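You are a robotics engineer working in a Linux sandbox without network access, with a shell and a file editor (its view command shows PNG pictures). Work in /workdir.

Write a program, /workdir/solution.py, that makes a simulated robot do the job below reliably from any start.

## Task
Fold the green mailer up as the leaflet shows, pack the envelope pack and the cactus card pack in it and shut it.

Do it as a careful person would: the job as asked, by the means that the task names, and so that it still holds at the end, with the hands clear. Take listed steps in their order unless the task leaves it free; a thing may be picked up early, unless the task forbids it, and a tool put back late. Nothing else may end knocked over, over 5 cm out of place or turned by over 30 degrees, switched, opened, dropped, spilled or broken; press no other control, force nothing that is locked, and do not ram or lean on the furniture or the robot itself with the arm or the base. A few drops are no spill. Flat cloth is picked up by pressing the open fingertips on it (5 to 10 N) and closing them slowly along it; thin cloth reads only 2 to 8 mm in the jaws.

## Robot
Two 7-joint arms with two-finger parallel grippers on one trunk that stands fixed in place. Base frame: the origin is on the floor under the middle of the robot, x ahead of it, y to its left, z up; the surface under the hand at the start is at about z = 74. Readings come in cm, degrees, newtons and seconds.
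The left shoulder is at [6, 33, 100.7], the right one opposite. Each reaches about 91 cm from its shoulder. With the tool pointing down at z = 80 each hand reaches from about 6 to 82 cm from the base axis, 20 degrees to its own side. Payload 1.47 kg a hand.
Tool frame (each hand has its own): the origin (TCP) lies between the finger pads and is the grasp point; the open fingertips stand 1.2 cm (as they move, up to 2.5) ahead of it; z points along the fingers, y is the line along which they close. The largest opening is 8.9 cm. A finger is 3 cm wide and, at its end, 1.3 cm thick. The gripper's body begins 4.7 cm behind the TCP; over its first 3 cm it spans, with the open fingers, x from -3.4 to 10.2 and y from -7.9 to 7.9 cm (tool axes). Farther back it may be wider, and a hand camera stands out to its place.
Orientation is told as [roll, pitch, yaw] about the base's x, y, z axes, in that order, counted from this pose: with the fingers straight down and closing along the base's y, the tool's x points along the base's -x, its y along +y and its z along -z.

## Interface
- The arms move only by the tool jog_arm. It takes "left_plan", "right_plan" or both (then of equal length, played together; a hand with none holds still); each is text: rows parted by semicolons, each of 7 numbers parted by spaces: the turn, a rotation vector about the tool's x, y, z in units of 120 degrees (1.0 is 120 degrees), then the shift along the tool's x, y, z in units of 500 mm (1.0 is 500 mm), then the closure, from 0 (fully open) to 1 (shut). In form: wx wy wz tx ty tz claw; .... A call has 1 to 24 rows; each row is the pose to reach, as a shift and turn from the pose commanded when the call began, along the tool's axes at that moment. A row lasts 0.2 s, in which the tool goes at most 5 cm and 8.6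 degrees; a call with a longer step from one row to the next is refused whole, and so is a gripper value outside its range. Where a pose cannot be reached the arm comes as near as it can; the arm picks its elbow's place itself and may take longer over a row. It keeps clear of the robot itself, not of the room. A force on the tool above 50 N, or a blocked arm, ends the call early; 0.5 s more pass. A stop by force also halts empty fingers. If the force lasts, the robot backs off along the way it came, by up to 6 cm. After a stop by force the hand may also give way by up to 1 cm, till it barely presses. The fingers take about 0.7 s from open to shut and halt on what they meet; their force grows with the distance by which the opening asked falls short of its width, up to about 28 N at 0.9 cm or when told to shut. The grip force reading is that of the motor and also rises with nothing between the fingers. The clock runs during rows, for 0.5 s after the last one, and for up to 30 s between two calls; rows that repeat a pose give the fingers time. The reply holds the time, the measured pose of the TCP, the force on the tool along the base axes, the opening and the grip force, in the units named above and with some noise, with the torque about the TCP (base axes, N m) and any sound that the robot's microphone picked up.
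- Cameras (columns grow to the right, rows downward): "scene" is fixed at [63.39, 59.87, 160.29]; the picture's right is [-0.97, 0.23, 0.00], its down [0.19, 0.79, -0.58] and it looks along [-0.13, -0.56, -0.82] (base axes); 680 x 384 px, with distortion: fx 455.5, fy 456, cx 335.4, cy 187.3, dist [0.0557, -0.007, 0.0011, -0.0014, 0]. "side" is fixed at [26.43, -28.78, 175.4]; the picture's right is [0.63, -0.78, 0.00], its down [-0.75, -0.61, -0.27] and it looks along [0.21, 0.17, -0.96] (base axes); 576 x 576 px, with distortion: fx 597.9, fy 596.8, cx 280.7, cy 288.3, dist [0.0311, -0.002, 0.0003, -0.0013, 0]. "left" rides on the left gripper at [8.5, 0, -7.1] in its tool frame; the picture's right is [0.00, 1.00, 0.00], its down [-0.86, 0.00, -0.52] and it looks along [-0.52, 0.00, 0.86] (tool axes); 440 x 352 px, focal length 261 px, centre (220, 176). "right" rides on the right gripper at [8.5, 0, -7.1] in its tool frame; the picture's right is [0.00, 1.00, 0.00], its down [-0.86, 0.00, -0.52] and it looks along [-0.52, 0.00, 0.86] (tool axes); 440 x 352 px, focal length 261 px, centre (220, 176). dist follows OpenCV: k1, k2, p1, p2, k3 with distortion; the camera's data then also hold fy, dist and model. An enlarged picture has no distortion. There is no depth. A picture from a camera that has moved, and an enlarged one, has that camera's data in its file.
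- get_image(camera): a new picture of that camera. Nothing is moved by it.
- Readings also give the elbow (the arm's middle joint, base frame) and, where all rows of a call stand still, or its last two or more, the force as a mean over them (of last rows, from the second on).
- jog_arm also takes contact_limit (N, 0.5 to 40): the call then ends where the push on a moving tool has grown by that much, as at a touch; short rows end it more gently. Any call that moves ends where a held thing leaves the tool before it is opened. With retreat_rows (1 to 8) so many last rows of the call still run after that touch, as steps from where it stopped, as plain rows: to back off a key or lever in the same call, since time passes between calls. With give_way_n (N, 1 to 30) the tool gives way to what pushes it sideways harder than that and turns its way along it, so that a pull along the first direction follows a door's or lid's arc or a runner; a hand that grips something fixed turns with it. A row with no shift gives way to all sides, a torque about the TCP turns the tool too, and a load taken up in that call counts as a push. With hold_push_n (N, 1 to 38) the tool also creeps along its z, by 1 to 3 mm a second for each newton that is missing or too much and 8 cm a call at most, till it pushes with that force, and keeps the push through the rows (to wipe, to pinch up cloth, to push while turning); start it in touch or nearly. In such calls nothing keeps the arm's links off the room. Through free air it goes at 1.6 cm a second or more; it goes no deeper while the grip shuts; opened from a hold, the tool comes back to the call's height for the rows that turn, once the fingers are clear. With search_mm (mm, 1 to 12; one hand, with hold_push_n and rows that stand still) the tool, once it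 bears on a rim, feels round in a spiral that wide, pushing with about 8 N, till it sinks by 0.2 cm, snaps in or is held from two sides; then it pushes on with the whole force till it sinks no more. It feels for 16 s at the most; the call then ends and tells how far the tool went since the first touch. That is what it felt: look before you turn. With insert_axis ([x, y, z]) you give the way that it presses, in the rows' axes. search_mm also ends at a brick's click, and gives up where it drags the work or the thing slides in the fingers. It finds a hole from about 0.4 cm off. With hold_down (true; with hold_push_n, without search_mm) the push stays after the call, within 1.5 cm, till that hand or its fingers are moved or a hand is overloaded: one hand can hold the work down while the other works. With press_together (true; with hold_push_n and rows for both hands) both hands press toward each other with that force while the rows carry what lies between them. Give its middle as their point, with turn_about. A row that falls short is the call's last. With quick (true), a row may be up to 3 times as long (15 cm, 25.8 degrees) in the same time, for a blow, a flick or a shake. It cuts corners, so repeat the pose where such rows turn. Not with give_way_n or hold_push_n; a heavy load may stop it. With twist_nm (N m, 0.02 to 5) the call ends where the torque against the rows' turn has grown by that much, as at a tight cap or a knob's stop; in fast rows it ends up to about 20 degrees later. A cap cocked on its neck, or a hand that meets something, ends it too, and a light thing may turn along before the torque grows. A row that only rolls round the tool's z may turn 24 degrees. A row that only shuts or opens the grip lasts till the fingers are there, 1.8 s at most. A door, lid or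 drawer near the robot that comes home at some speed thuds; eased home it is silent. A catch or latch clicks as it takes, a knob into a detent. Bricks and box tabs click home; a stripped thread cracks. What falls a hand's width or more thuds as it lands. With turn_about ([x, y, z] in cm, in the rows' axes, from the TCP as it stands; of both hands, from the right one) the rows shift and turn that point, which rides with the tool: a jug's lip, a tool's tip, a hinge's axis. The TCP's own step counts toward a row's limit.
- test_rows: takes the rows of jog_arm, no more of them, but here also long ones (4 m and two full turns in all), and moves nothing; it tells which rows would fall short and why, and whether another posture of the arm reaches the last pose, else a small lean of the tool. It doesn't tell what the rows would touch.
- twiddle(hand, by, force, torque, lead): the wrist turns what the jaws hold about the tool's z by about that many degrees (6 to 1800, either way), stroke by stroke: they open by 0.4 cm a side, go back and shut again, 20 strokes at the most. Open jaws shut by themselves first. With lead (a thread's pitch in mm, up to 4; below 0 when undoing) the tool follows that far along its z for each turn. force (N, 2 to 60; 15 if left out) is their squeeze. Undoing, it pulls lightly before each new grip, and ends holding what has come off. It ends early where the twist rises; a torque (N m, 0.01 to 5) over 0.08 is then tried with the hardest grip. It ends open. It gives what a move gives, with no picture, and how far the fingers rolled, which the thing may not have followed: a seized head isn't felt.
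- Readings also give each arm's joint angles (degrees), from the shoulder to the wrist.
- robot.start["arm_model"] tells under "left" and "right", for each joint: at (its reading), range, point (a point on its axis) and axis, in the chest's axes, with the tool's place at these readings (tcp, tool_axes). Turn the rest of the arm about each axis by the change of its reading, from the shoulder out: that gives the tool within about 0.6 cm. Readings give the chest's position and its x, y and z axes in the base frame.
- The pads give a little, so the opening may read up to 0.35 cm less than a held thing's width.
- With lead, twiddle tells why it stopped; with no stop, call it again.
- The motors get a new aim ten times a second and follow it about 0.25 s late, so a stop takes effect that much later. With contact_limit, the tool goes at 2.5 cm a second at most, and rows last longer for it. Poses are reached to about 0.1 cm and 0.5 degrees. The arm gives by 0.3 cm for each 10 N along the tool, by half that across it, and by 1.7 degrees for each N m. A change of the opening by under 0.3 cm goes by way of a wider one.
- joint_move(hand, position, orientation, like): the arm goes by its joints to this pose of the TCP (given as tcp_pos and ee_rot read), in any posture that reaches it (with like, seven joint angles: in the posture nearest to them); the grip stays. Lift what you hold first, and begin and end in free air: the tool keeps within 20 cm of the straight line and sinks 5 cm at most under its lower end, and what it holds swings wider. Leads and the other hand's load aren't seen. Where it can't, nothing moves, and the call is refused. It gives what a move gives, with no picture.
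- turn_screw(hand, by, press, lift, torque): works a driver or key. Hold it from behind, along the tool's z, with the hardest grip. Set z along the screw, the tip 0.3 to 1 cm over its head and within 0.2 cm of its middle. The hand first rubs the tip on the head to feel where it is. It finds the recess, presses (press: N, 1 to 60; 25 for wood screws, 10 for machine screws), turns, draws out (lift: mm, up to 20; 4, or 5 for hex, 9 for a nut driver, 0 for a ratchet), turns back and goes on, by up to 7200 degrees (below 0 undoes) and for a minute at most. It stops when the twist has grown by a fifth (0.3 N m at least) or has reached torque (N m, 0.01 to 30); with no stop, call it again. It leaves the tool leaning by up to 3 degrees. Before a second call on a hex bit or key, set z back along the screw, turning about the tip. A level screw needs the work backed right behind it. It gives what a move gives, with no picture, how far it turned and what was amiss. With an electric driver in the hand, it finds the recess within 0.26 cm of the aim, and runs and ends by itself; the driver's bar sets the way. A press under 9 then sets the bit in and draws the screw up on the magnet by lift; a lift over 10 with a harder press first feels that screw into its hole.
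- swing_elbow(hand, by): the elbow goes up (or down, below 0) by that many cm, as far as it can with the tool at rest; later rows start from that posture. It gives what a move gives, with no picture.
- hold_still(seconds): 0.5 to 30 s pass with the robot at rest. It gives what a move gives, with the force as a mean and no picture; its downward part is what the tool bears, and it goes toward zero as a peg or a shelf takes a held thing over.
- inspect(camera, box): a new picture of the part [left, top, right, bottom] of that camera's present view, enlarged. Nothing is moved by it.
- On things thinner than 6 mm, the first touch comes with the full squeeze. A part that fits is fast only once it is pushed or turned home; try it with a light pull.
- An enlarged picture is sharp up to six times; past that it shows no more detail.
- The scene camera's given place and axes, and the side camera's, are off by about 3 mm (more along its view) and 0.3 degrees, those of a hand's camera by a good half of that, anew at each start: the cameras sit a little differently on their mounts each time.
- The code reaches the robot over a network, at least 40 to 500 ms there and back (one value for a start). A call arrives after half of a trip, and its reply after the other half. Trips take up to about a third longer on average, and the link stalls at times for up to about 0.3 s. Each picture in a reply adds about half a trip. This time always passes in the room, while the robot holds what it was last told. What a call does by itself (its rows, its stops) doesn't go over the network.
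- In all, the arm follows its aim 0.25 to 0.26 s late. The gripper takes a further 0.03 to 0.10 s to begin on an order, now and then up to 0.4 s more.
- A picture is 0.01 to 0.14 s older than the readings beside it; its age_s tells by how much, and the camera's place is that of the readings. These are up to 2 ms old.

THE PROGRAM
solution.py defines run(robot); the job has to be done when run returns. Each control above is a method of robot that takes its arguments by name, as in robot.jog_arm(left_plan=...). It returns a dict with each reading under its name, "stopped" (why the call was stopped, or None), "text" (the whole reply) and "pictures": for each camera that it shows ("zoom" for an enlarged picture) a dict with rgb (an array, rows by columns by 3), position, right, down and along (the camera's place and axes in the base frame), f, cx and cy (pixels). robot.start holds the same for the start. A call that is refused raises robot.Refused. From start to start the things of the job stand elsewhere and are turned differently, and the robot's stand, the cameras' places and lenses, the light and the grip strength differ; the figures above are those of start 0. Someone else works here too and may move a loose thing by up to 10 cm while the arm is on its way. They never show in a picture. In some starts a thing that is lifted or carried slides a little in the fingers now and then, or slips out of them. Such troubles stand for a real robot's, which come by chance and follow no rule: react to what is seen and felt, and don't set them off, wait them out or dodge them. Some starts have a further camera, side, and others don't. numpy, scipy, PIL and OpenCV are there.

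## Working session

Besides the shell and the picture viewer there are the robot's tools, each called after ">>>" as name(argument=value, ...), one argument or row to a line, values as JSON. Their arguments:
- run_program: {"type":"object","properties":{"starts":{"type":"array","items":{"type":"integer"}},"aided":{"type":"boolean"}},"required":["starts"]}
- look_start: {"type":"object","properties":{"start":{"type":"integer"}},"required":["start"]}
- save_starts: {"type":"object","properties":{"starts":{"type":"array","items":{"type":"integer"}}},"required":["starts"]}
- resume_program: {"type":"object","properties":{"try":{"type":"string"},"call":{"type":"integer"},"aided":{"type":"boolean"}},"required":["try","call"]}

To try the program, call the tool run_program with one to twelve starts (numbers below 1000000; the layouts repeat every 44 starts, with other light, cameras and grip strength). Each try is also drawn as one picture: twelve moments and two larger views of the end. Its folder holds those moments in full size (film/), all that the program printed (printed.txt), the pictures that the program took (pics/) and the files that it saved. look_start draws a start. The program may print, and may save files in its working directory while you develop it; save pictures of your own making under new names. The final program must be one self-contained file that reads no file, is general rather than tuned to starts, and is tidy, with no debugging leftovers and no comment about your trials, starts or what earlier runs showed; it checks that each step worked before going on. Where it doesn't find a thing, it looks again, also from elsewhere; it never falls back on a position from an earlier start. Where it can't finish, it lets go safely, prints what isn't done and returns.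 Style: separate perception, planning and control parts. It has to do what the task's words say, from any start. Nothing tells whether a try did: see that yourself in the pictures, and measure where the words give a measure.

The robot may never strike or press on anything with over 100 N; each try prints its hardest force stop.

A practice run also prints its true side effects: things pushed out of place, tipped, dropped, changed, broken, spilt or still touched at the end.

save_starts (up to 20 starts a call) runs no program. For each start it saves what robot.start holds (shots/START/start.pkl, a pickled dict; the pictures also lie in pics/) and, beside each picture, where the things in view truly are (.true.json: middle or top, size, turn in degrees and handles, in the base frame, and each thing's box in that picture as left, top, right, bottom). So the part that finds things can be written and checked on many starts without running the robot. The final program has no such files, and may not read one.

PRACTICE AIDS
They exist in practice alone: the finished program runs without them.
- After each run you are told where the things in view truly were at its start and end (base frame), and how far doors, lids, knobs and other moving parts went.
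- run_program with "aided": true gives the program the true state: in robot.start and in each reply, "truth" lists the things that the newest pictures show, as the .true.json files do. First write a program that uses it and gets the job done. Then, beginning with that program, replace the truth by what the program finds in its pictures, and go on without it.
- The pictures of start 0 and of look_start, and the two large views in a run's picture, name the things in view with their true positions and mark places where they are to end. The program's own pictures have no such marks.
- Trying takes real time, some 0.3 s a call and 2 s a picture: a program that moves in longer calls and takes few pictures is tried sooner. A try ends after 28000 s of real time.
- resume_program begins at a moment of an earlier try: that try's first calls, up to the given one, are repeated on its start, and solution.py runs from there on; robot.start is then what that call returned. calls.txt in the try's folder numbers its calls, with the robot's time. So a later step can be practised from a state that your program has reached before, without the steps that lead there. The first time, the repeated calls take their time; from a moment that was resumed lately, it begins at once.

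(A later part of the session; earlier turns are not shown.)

```bash
cd /workdir && ls && wc -l dev/f_*.py && cat b.sh
```

```text
b.sh
dev
lg.sh
mk.sh
pics
runs
sheet.py
shots
solution.py
start0
v
zs.py
  194 dev/f_ctl.py
  111 dev/f_dbg.py
  185 dev/f_geo.py
  515 dev/f_job.py
  345 dev/f_plan.py
  204 dev/f_see.py
 1554 total
#!/bin/bash
# ./b.sh [last] [run_dir first] -> dev build (optionally resuming);  ./b.sh final -> clean build
cd /workdir; cat dev/f_geo.py dev/f_see.py dev/f_plan.py dev/f_ctl.py dev/f_job.py > solution.py
if [ "$1" != final ]; then cat dev/f_dbg.py >> solution.py; echo "OPT['last']=${1:-99}" >> solution.py
 if [ -n "$2" ]; then echo "OPT['first']=$3; OPT['state']=$(cat runs/$2/state$3.txt)" >> solution.py; grep -o "'call': [0-9]*" runs/$2/state$3.txt; fi
 [ -f dev/extra.py ] && cat dev/extra.py >> solution.py
fi
python3 -c "exec(open('solution.py').read())"; python3 -m pyflakes solution.py 2>/dev/null | head; wc -l solution.py
```

```bash
cd /workdir && cat dev/f_job.py
```

```text
# ---------------------------------------------------------------- keeping track of the things

class Scene:
    """What is known about the things on the table, and the looking that keeps it up to date."""

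    def __init__(self, robot, arms):
        self.robot, self.arms = robot, arms
        self.wood = dict.fromkeys(HANDS)
        self.table = self.stand = self.stand_home = self.box = None
        self.angles, self.packs, self.packed = {}, {}, []

    def view(self, hand):
        view = View(self.robot.get_image(camera=hand)["pictures"][hand], self.wood[hand])
        self.wood[hand] = view.wood
        return view

    def look(self, spots, height):
        """Pictures from above those spots, one for each hand named."""
        for hand, (x, y) in spots.items():
            self.arms.fly(hand, lookout(np.clip(x, 38, 58), -SIGN[hand] * max(-SIGN[hand] * y, -8), height), 100)
        return [self.view(hand) for hand in spots]

    def survey(self):
        for x, y in ((58, 5), (52, 10), (46, 1)):
            views = self.look({"left": (x, y + 20), "right": (x, y - 20)}, 55)
            self.table = find_table(views)
            if self.table:
                guess = Frame(self.table.front + 45, self.table.left - 50, -90)
                self.stand = self.stand_home = find_stand(views, self.table, guess, 6)
                self.box, _, misfit = fit_mailer(views, find_blank(views), {}, {}, 1)
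                if self.stand and misfit < MISFIT:
                    return self.note_packs(views[::-1])
        raise Failed("the table, the leaflet and the mailer weren't all found")

    def note_packs(self, views):
        low, high = (self.table.front, self.table.left - TABLE_WIDTH), (self.table.front + TABLE_DEPTH, self.table.left)
        for pack in PACKS:
            self.packs[pack] = next(filter(None, (find_pack(view, pack, low, high) for view in views)), None)

    def level(self, frame):
        """How high over the table a pack lies at that place."""
        inside = "right top" in self.angles and (abs(self.box.local(frame.origin)[:2]) < (SIDE_U, WALL_V)).all()
        return CARD + sum(pack.size[2] for pack in self.packed) if inside else 0.0

    def sight_pack(self, pack, near):
        """Looks for the pack from where the right hand is. The frame found is the way round that `near` is."""
        seen = find_pack(self.view("right"), pack, near.origin - 10, near.origin + 10, self.level(near))
        self.packs[pack] = seen and Frame(*seen.origin[:2], near.yaw + wrap(2 * (seen.yaw - near.yaw)) / 2)
        return self.packs[pack]

    def locate_pack(self, pack):
        for x, y in ((12, -62), (12, -46), (25, -54), (20, -72), (20, -30)):
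            if self.packs[pack]:
                break
            self.arms.park("left")
            self.note_packs(self.look({"right": (self.table.front + x, self.table.left + y)}, 48))
        if not self.packs[pack]:
            raise Failed(f"the {pack.name} wasn't found")
        return self.packs[pack]

    def locate(self, unsure=None, hands=HANDS):
        """Looks at the mailer with those hands and updates its frame and the hinges named in `unsure`."""
        for ahead, aside, height in ((-5, 17, 50), (3, 22, 56)):
            x, y, _ = self.box.world(BALANCE * (self.angles.get("back", 0) < 45))
            views = self.look({hand: (x + ahead, y - SIGN[hand] * aside) for hand in hands}, height)
            for spread in (1.5, 6.0):
                box, angles, misfit = fit_mailer(views, self.box, self.angles, unsure or {}, spread)
                if misfit < MISFIT:
                    self.box, self.angles = box, angles
                    return views
        raise Failed("the mailer doesn't look as it should")

    def locate_blank(self):
        """Updates the flat blank and the stand, which it may have taken along."""
        x, y, _ = (self.box.world(BALANCE) + self.stand.world((-STAND_U, -STAND_V, 0))) / 2
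        for height in (55, 60):
            views = self.look({"left": (x - 5, y + 3 * height - 160)}, height)
            box, _, misfit = fit_mailer(views, find_blank(views), {}, {}, 1)
            stand = find_stand(views, self.table, self.stand, 4)
            if stand and misfit < MISFIT:
                self.box, self.stand = box, stand
                return
        raise Failed("the blank and the leaflet weren't both found")


# ---------------------------------------------------------------- the job

class Job:
    """The steps of the leaflet. Each one checks its result and can be begun again."""

    def __init__(self, robot):
        self.arms = Arms(robot)
        self.scene = Scene(robot, self.arms)

    def steps(self):
        """Name, action, and the hinges that are in doubt when the action has failed."""
        ears = [f"{side} {end} ear" for side in HANDS for end in ("back", "front")]
        return (("finding the things", self.scene.survey, None),
                ("making room", self.make_room, None),
                ("laying out the blank", self.lay_out_blank, None),
                ("raising the back wall", self.raise_back_wall, ["back", "lid", "front"]),
                ("raising the front wall", self.raise_front_wall, ["front", "left front ear", "right front ear"]),
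                ("turning the mailer to the robot", self.bring_box, []),
                ("folding the ears in", self.fold_ears, ears),
                ("rolling the right wall", self.roll_right_wall, ["right outer", "right top", "right inner"]),
                ("rolling the left wall", self.roll_left_wall, ["left outer", "left top", "left inner"]),
                ("packing", self.pack, []),
                ("shutting the lid", self.shut_lid, ["lid", "tuck", "left wing", "right wing"]))

    def attempt(self, action, hinges):
        """Tries a step up to four times. Returns None, or why it failed last."""
        for again in range(4):
            try:
                if again and hinges is not None:
                    self.scene.locate({"back": 8, "lid": 6, **dict.fromkeys(hinges, 25)})
                return action()
            except (Failed, self.arms.robot.Refused) as failure:
                reason = failure
                self.hands_off()
        return reason

    def hands_off(self):
        """Sets down what is held, lets go and takes the hands away."""
        arms = self.arms
        with contextlib.suppress(Failed, arms.robot.Refused):
            if arms.aim["right"].opening == 0 and arms.measured("right").opening > 4:
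                arms.touch("right", arms.aim["right"].moved(-Z * 15), speed=2.5)
            for hand in HANDS:
                if arms.aim[hand].pos[2] < TABLE_Z + 24:
                    loose = arms.aim[hand].opened(min(FULL_OPENING, arms.measured(hand).opening + 2))
                    arms.move({hand: [loose]})
                    arms.move({hand: [loose.back(8)]}, speed=8)
        for hand in sorted(HANDS, key=lambda h: -arms.aim[h].pos[2]):
            with contextlib.suppress(Failed, arms.robot.Refused):
                arms.park(hand)

    def approach(self, hand, pose):
        """Brings a hand close to the mailer and makes sure that this still lies where it was seen."""
        self.arms.fly(hand, pose)
        if has_moved(self.scene.view(hand), self.scene.box, self.scene.angles):
            raise Failed("the mailer has moved")

    # Packs

    def make_room(self):
        scene = self.scene
        station = box_station(scene.table, scene.stand_home)
        self.arms.park("left")
        for pack in sorted(PACKS, key=lambda p: scene.locate_pack(p).origin[1]):
            neighbour = scene.locate_pack(PACKS[1 - PACKS.index(pack)])
            spot = parking_spot(scene.table, station, scene.locate_pack(pack), neighbour)
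            if spot:
                frame, lean = self.pick(pack, (OFF_THE_LID, -15))
                spot = easiest_grip(spot, pack, [lean])[0]
                self.carry(pack, spot, lean, 2.8)
                self.set_down(pack, spot, lean)
        self.arms.park("right")

    def pick(self, pack, leans):
        """Takes a pack with the right hand. Returns where it lay and how the hand leans on it."""
        arms, scene = self.arms, self.scene
        for _ in range(4):
            frame, lean = easiest_grip(scene.locate_pack(pack), pack, leans)
            lift = scene.level(frame)
            opening = pack.size[1] + 2 if lift else FULL_OPENING
            arms.fly("right", pack_grip(frame, pack, lean, lift).opened(opening).back(9))
            seen = scene.sight_pack(pack, frame)
            if seen and seen.distance(frame) < 1.5:
                grip = pack_grip(seen, pack, lean, lift).opened(opening)
                arms.go("right", grip.back(4), speed=15)
                if not arms.move({"right": [grip]}, speed=4) and abs(arms.grip("right", 0) - pack.size[1]) < 0.7:
                    return seen, lean
                arms.let_go("right", opening)
                scene.packs[pack] = None
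        raise Failed(f"the {pack.name} couldn't be picked up")

    def carry(self, pack, place, lean, lift):
        """Takes the held pack to that height over the place: first up, or last down."""
        self.scene.packs[pack] = None
        goal = pack_grip(place, pack, lean, lift).opened(0)
        self.arms.travel("right", goal, goal.pos[2], carrying=True)
        if abs(self.arms.measured("right").opening - pack.size[1]) > 0.7:
            raise Failed(f"the {pack.name} slipped out")

    def set_down(self, pack, place, lean):
        """Lowers the held pack till it bears, lets go and sees where it lies. Returns that, or None."""
        arms = self.arms
        goal = pack_grip(place, pack, lean, self.scene.level(place)).opened(0)
        if not arms.touch("right", goal.moved(Z * 1.0), limit=2, speed=2.5):
            arms.touch("right", goal.moved(-Z * 0.4), limit=2)
        if arms.aim["right"].pos[2] > goal.pos[2] + 2:
            return None
        arms.let_go("right", pack.size[1] + 1.6, 9)
        return self.scene.sight_pack(pack, place)

    # The flat blank

    def lay_out_blank(self):
        scene, home = self.scene, self.scene.stand_home
        station = wall_station(scene.table, home)
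        self.arms.park("right")
        for _ in range(40):
            scene.locate_blank()
            box, stand = scene.box, scene.stand
            pinch, lag = find_pinch(box, stand, scene.table), stand_lag(stand, home)
            if pinch:
                wanted = np.clip(1.3 * pinch.depth + 3, 6, 9)
                room = min(np.interp(pinch.middle, (-STAND_U, STAND_U), lag), lag.mean() + 1.5)
                if room > 0.6 * wanted:
                    askew = wrap(stand.yaw - home.yaw)
                    self.push_stand(max(pinch.middle - 0.5 - 0.1 * askew, 0.6 - STAND_U), room - 1, pinch.hold)
                else:
                    self.slide([box, carried(box, stand, home.shifted(pinch.way * wanted, -5))], 14)
            elif lag.mean() > 2:
                along = np.clip(12.6 * (lag[1] - lag[0]) / lag.mean(), -17, 17)
                self.push_stand(along, np.interp(along, (-STAND_U, STAND_U), lag) - 0.5)
            elif not at_station(box, station):
                frames = route(box, station, {}, scene.table, stand)
                self.slide([f for f in frames if abs(wrap(f.yaw - box.yaw)) < 62 and f.distance(box) < 20], 10)
            else:
                return
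        raise Failed("the blank didn't come to lie at the table's edge")

    def slide(self, frames, newtons):
        arms = self.arms
        path = stroke(frames, self.scene.table, self.scene.stand)
        arms.fly("left", path[0].moved(Z * 0.8))
        arms.press("left", newtons)
        sunk = Z * (arms.aim["left"].pos[2] - path[0].pos[2])
        arms.move({"left": [pose.moved(sunk) for pose in path[1:]]}, speed=5, spin=25, hold_push_n=newtons)
        arms.go("left", arms.aim["left"].moved(Z * 3), speed=10)
        self.scene.box = frames[-1]

    def push_stand(self, along, length, hold=None):
        """Pushes the stand back toward its place. A blank that it pinches is held, and creeps out bit by bit."""
        arms, stand = self.arms, self.scene.stand
        normal, start = stand.axes[:, 1], board_push(stand, along)
        way = stand.local(board_push(self.scene.stand_home, along).pos) - stand.local(start.pos)
        way = stand.axes @ direction(np.clip(bearing_of(way), BACK - 25, BACK + 25))
        arms.park("left")
        arms.fly("right", start.moved(-2 * normal), 96)
        if hold is not None:
            arms.fly("left", WORLD.pose((*hold[:2], CARD + 0.9), 45), 96)
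            arms.press("left", 28)
            arms.move({"left": [arms.aim["left"]] * 6}, hold_push_n=34, hold_down=True)
        gone, push, hardest = -1.0, 0.0, 0.0
        while gone < length + 0.06 * push and (hardest < 15 or 7 < push < 36):
            gone += np.clip((28 - push) * 0.06, 0.02, 0.8)
            if arms.move({"right": [start.moved(gone * way)] * 3}, speed=1.5):
                break
            push = -arms.force("right") @ normal
            hardest = max(hardest, push)
            if push > 23:
                arms.wait(8)
        arms.move({"right": [arms.aim["right"].moved(-4 * normal)]}, speed=3)
        if hold is not None:
            arms.move({"left": [arms.measured("left").opened(0).moved(Z * 3)]}, speed=6)
            arms.park("left")
        self.scene.stand = stand.shifted(way * min(gone, length))
        arms.park("right")

    # The front and back walls

    def raise_back_wall(self):
        """Tips all behind the front wall up, which creases that wall too, and then folds the back wall over."""
        if self.scene.angles.get("back", 0) > 55:
            return
        if not at_station(self.scene.box, wall_station(self.scene.table, self.scene.stand_home)):
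            self.lay_out_blank()
        arms, box = self.arms, self.scene.box
        path, hold, inner = under_the_tuck(box), blank_hold(box, -8.3), blank_hold(box, -4.2)
        arms.fly("left", path[0])
        self.approach("right", hold.moved(Z * 0.8))
        arms.press("right", 14)
        arms.go("left", *path[1:], speed=10)
        arms.go("left", *lid_arc(box, -WALL_V, (28, 35, 42, 49, 56, 63, 70, 76, 82, 88, 88)), speed=14)
        arms.go("left", *lid_arc(box, -WALL_V, (80, 70, 60, 50, 40, 30)), *lid_arc(box, WALL_V, (32,)), speed=16)
        arms.go("right", hold.moved(Z * 2.5), inner.moved(Z * 2.5), inner.moved(Z * 0.9), speed=7)
        arms.press("right", 15)
        arms.go("left", *lid_arc(box, WALL_V, range(40, 101, 10)), speed=10)
        arms.go("left", wall_push(box, BACK, -2, WALL_V + 10 * cos(97), 10 * sin(97), 44),
                *wall_arc(box, BACK, -2, (95,)), speed=8)
        arms.go("left", *wall_arc(box, BACK, -2, (100, 110, 120, 130, 136, 141, 141, 141)), speed=6)
        arms.wait(20)
        arms.go("left", *wall_arc(box, BACK, -2, (130, 110, 90, 75)), wall_push(box, BACK, -2, 13, 5, 42), speed=10)
        arms.go("right", arms.aim["right"].moved(Z * 3), arms.aim["right"].moved(box.axes @ (0, -10, 12)))
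        arms.go("left", wall_push(box, BACK, -2, 22, 10, 42))
        self.scene.angles = {"back": 76, "lid": -5, "front": 35}
        self.scene.locate({"back": 10, "lid": 4, "front": 12})
        if self.scene.angles["back"] < 55:
            raise Failed("the back wall doesn't stand")

    def raise_front_wall(self):
        arms, box = self.arms, self.scene.box
        arms.fly("right", wall_push(box, FRONT, -6, 14, 1.6, 25))
        self.approach("left", box.pose((9.5, 2.0, CARD + 0.8), FRONT, 9, FRONT, FULL_OPENING))
        arms.press("left", 18)
        arms.go("right", wall_push(box, FRONT, -6, 10.4, 1.6, 25), speed=6)
        arms.go("right", *wall_arc(box, FRONT, -6, (30, 45, *range(60, 141, 10))), speed=6)
        arms.go("right", *wall_arc(box, FRONT, -6, (150, 156, 161, 161, 161)), speed=2)
        arms.wait(25)
        arms.go("right", *wall_arc(box, FRONT, -6, (150, 130, 110, 90, 75)), wall_push(box, FRONT, -6, 13, 5, 42),
                speed=10)
        arms.go("left", arms.aim["left"].moved(Z * 12))
        self.scene.angles.update({"front": 88, "left front ear": -20, "right front ear": -20})
        self.scene.locate({"back": 5, "lid": 3, "front": 10, "left front ear": 12, "right front ear": 12})
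        if self.scene.angles["front"] < 70:
            raise Failed("the front wall doesn't stand")

    def bring_box(self):
        arms, scene = self.arms, self.scene
        station = box_station(scene.table, scene.stand)
        scene.packs = dict.fromkeys(PACKS)
        self.make_room()
        for _ in range(4):
            if scene.box.distance(station) < 2.5 and abs(wrap(scene.box.yaw - station.yaw)) < 7:
                return
            grips = [carry_grip(frame) for frame in route(scene.box, station, scene.angles, scene.table, scene.stand)]
            arms.park("right")
            self.take_wall("left", grips[0])
            arms.go("left", *[grip.opened(0) for grip in grips[2::2]], speed=12, spin=30)
            arms.let_go("left", distance=8)
            scene.box = station
            scene.locate({"back": 5, "lid": 3, "front": 5})
        raise Failed("the mailer didn't come along")

    def take_wall(self, hand, grip):
        self.approach(hand, grip.back(6))
        self.arms.go(hand, grip, speed=8)
        if not 0.07 < self.arms.grip(hand, 0) < 0.6:
            raise Failed(f"the {hand} hand didn't get hold of the card")

    # The ears and the side walls

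    def fold_ears(self):
        arms, scene = self.arms, self.scene
        for side in ("right", "left"):
            arms.park(side)
            self.take_wall(other(side), wall_grip(scene.box, other(side)))
            walls = {"back": scene.angles["back"] + 3, "front": 90}
            for end, first in (("back", (0,)), ("front", (-30, -15, 0))):
                def push(angle, gap=0.0):
                    return ear_push(scene.box, walls, side, end, angle, gap)

                near = push(first[0], 1.2)
                arms.fly(side, near.back(8)) if end == "back" else arms.travel(side, near.back(8), 90)
                arms.go(side, near, speed=12)
                arms.go(side, *map(push, (*first, 20, 40, 60, 80, 100, 120, 135, 150, 150, 150)), speed=8)
                arms.go(side, push(120), push(100), push(80), push(80).back(8), speed=12)
                scene.angles[f"{side} {end} ear"] = 75
            arms.let_go(other(side))
            ears = [f"{side} {end} ear" for end in ("back", "front")]
            scene.locate({"back": 4, "lid": 3, **dict.fromkeys(ears, 12)})
            if min(scene.angles[ear] for ear in ears) < 45:
                raise Failed(f"the {side} ears don't point inward")

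    def roll_right_wall(self):
        """The left hand sets the back wall upright by its ear, or the other ear would block the roll."""
        arms, scene = self.arms, self.scene
        wall, ear = scene.angles["back"], 74
        arms.park("left")
        self.take_wall("right", wall_grip(scene.box, "right"))
        self.take_wall("left", ear_grip(scene.box, wall, ear))
        arms.go("left", *[ear_grip(scene.box, angle, ear).opened(0) for angle in ((wall + 87) / 2, 87)], speed=4)
        arms.press("left", 9)
        arms.let_go("right")
        scene.angles["back"] = 87
        self.roll("right", 9.9)

    def roll_left_wall(self):
        self.scene.locate({"back": 4, "lid": 4}, ["left"])
        self.roll("left", SIDE_U)
        self.arms.let_go("left", 3, 8)
        self.scene.locate({"back": 4, "lid": 4})

    def roll(self, side, foot):
        """Rocks the box so that the open jaws get around the flap, and rolls that over the ears till it locks."""
        arms, box, holder = self.arms, self.scene.box, other(side)
        hold = arms.aim[holder]
        arms.fly(side, at_flap(box, side, 15.5, -1.5, 25, 0, "inner"))
        arms.go(holder, *[rocked(box, hold, holder, angle, foot) for angle in (8, 16, 25)], speed=5, spin=20)
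        arms.go(side, *[at_flap(box, side, along, above, 25, 0, "inner") for along, above in (
            (10.3, -1.5), (10, 0.8), (8.4, 3), (6.4, 3.85), (4.6, 3.85))], speed=8)
        stages = ((25, 10), (16, 24), (8, 38), (0, 52))
        arms.both({holder: [rocked(box, hold, holder, rock, foot) for rock, _ in stages],
                   side: [at_flap(box, side, 5, 0, rock, wall, "outer") for rock, wall in stages]}, speed=6, spin=20)
        arms.go(side, *[at_flap(box, side, along, -0.1, 0, wall, "outer", opening) for along, wall, opening in (
            (4.7, 65, 4.2), (4.3, 78, 4.4), (3.9, 88, 4.6))], speed=6)
        for up, lean, opening in ((4.2, 30, 4.0), (3.6, 10, 3.6), (2.6, 0, 2.4)):
            arms.go(side, flap_pose(box, side, 9.3, up, lean, opening), speed=6, spin=30)
            if np.linalg.norm(arms.force(side)) > 8:
                raise Failed(f"the {side} wall's roll is blocked")
        arms.go(side, roll_pinch(box, side, 2.6, 1.4), speed=2)
        arms.let_go(holder, 3)
        self.latch(side)
        self.scene.angles.update({side + " outer": 90, side + " top": 87, side + " inner": 93,
                                  side + " back ear": 90, side + " front ear": 90})

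    def latch(self, side):
        """Strokes down the rolled wall with lightly shut jaws till its tabs click into the base."""
        arms, box = self.arms, self.scene.box
        for squeeze in (0.25, 0.25, 0.15, 0.15):
            arms.go(side, roll_pinch(box, side, 4.0, 1.0), speed=3)
            arms.grip(side, squeeze)
            arms.go(side, *[roll_pinch(box, side, 1.9, squeeze)] * 8, speed=1)
            clicked = "click" in arms.heard
            arms.grip(side, 1.0)
            if clicked:
                arms.go(side, roll_pinch(box, side, 2.2, 1.0), speed=2)
                return arms.grip(side, 0)
        raise Failed(f"the {side} wall's tabs didn't click")

    # The packs and the lid

    def pack(self):
        for pack in PACKS[len(self.scene.packed):]:
            self.arms.park("left")
            self.stow(pack)
            self.scene.packed.append(pack)
        self.scene.locate({"back": 4, "lid": 4})

    def stow(self, pack):
        """Brings a pack into the mailer, low over the table as far as that goes."""
        scene, box = self.scene, self.scene.box
        place = pack_place(box)
        beside = place.shifted(17 * box.axes[:, 0] - 3 * box.axes[:, 1])
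        for _ in range(4):
            frame = scene.locate_pack(pack)
            if scene.level(frame) and lies_well(box, frame, pack):
                return
            frame, lean = self.pick(pack, [OFF_THE_LID])
            if scene.level(frame):
                self.carry(pack, place, lean, scene.level(frame) + 1.2)
            else:
                if box.local(frame.origin)[0] > 19:
                    self.carry(pack, beside, lean, 2.8)
                self.carry(pack, place, lean, WALL_H + 1.8)
                if has_moved(scene.view("right"), box, scene.angles):
                    raise Failed("the mailer has moved")
            if not self.set_down(pack, place, lean) and self.arms.aim["right"].opening == 0:
                # The pack has shifted in the jaws and caught on a wall.
                self.carry(pack, beside, lean, WALL_H + 2.5)
                self.set_down(pack, beside, lean)
        raise Failed(f"the {pack.name} doesn't lie well in the mailer")

    def shut_lid(self):
        arms, box, angles = self.arms, self.scene.box, self.scene.angles
        wall, slope = angles["back"], angles["back"] + angles["lid"]

        def jaws(side, out, up, inward, opening, finger=0):
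            return lid_pose(box, side, wall, slope, out, up, inward, opening, finger)

        def fold_wing(side):
            arms.go(side, jaws(side, 18, 7.3, -2.5, 4.4, 1), jaws(side, 11.8, 7.3, -2.5, 4.4, 1), speed=12)
            arms.go(side, *[jaws(side, out, 7.3, inward, opening, 1) for out, inward, opening in (
                (11.8, -0.7, 4.4), (11.4, 1.2, 4.4), (10.6, 2.3, 4.4), (9, 3.2, 4.4), (7.2, 3.2, 4.4),
                (5.9, 2.3, 3.4), (5.6, 1.3, 2.2))], jaws(side, 5.6, 7.3, 0.15, 0.6).opened(0), speed=5)

        def tuck(angle, gap=0.0):
            return against(box, {**angles, "tuck": angle}, "tuck", (5.2, TUCK_V + 3.8), RIGHT, 65, RIGHT, gap)

        arms.park("right")
        self.approach("left", jaws("left", 16, 11.7, 0, 4))
        arms.go("left", jaws("left", 7.1, 7.6, 0, 4), speed=8)
        arms.go("left", jaws("left", 7.1, 7.6, 0, 0.3).opened(0))
        arms.fly("right", tuck(0, 1.5).back(7))
        arms.go("right", tuck(0, 1.5), speed=10)
        arms.go("right", *map(tuck, (0, 20, 40, 60, 80, 100, 118, 118)), speed=7)
        arms.go("right", tuck(100), tuck(80), tuck(70).back(10), speed=10)
        fold_wing("right")
        arms.go("left", jaws("left", 7.1, 7.6, 0, 3))
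        arms.go("left", jaws("left", 17, 11.7, 0, 4), speed=12)
        fold_wing("left")

        def held(side, at, inward=0.15, opening=0.0, out=5.6):
            return lid_pose(box, side, wall, at, out, 7.3 + (out - 5.6) * 0.3, inward, max(opening, 0.6)).opened(opening)

        def on_tuck(at, angle, down, gap=0.0):
            return against(box, {"back": wall, "lid": at - wall, "tuck": angle}, "tuck", (-1.5, TUCK_V + down),
                           -45, 45, -45, gap)

        def on_lid(at, gap=0.0):
            return against(box, {"back": wall, "lid": at - wall}, "lid", (0, LID_V + 9.3), -45, 25, -45, gap)

        arms.both({hand: [held(hand, at) for at in (90, 105, 120, 135)] for hand in HANDS}, speed=6, spin=20)
        arms.go("right", held("right", 135, -0.5, 2))
        arms.go("right", held("right", 135, -0.5, 2, 16), speed=8)
        arms.fly("right", on_tuck(135, 55, 4.4, 2.5), 100)
        stages = ((135, 60, 4.4), (137, 80, 4.4), (141, 100, 4.4), (147, 112, 4.2), (153, 112, 3.5), (159, 106, 2.4))
        arms.both({"right": [on_tuck(*stage) for stage in stages], "left": [held("left", stage[0]) for stage in stages]},
                  speed=4, spin=15)
        arms.go("right", on_tuck(159, 106, 2.4, 2), on_tuck(159, 106, -3, 2), on_lid(159, 1.5), on_lid(159, 0.1), speed=8)
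        arms.go("left", held("left", 159, -0.6, 2))
        arms.go("left", held("left", 159, -0.6, 2, 16), speed=6)
        arms.go("right", on_lid(166), on_lid(172), on_lid(176), speed=3)
        arms.press("right", 6)
        arms.wait(15)
        arms.go("right", arms.aim["right"].moved(Z * 10), speed=6)
        angles.update({"lid": 180 - wall, "tuck": 90, "left wing": 90, "right wing": 90})
        self.scene.locate({"lid": 8, "tuck": 15})
        if wall + self.scene.angles["lid"] < 172 or self.scene.angles["tuck"] < 70:
            raise Failed("the lid isn't shut")


def run(robot):
    job = Job(robot)
    for name, action, hinges in job.steps():
        reason = job.attempt(action, hinges)
        if reason:
            print(f"Not done from {name} on: {reason}")
            return
    job.hands_off()
    print("The mailer is folded, packed and shut.")
```

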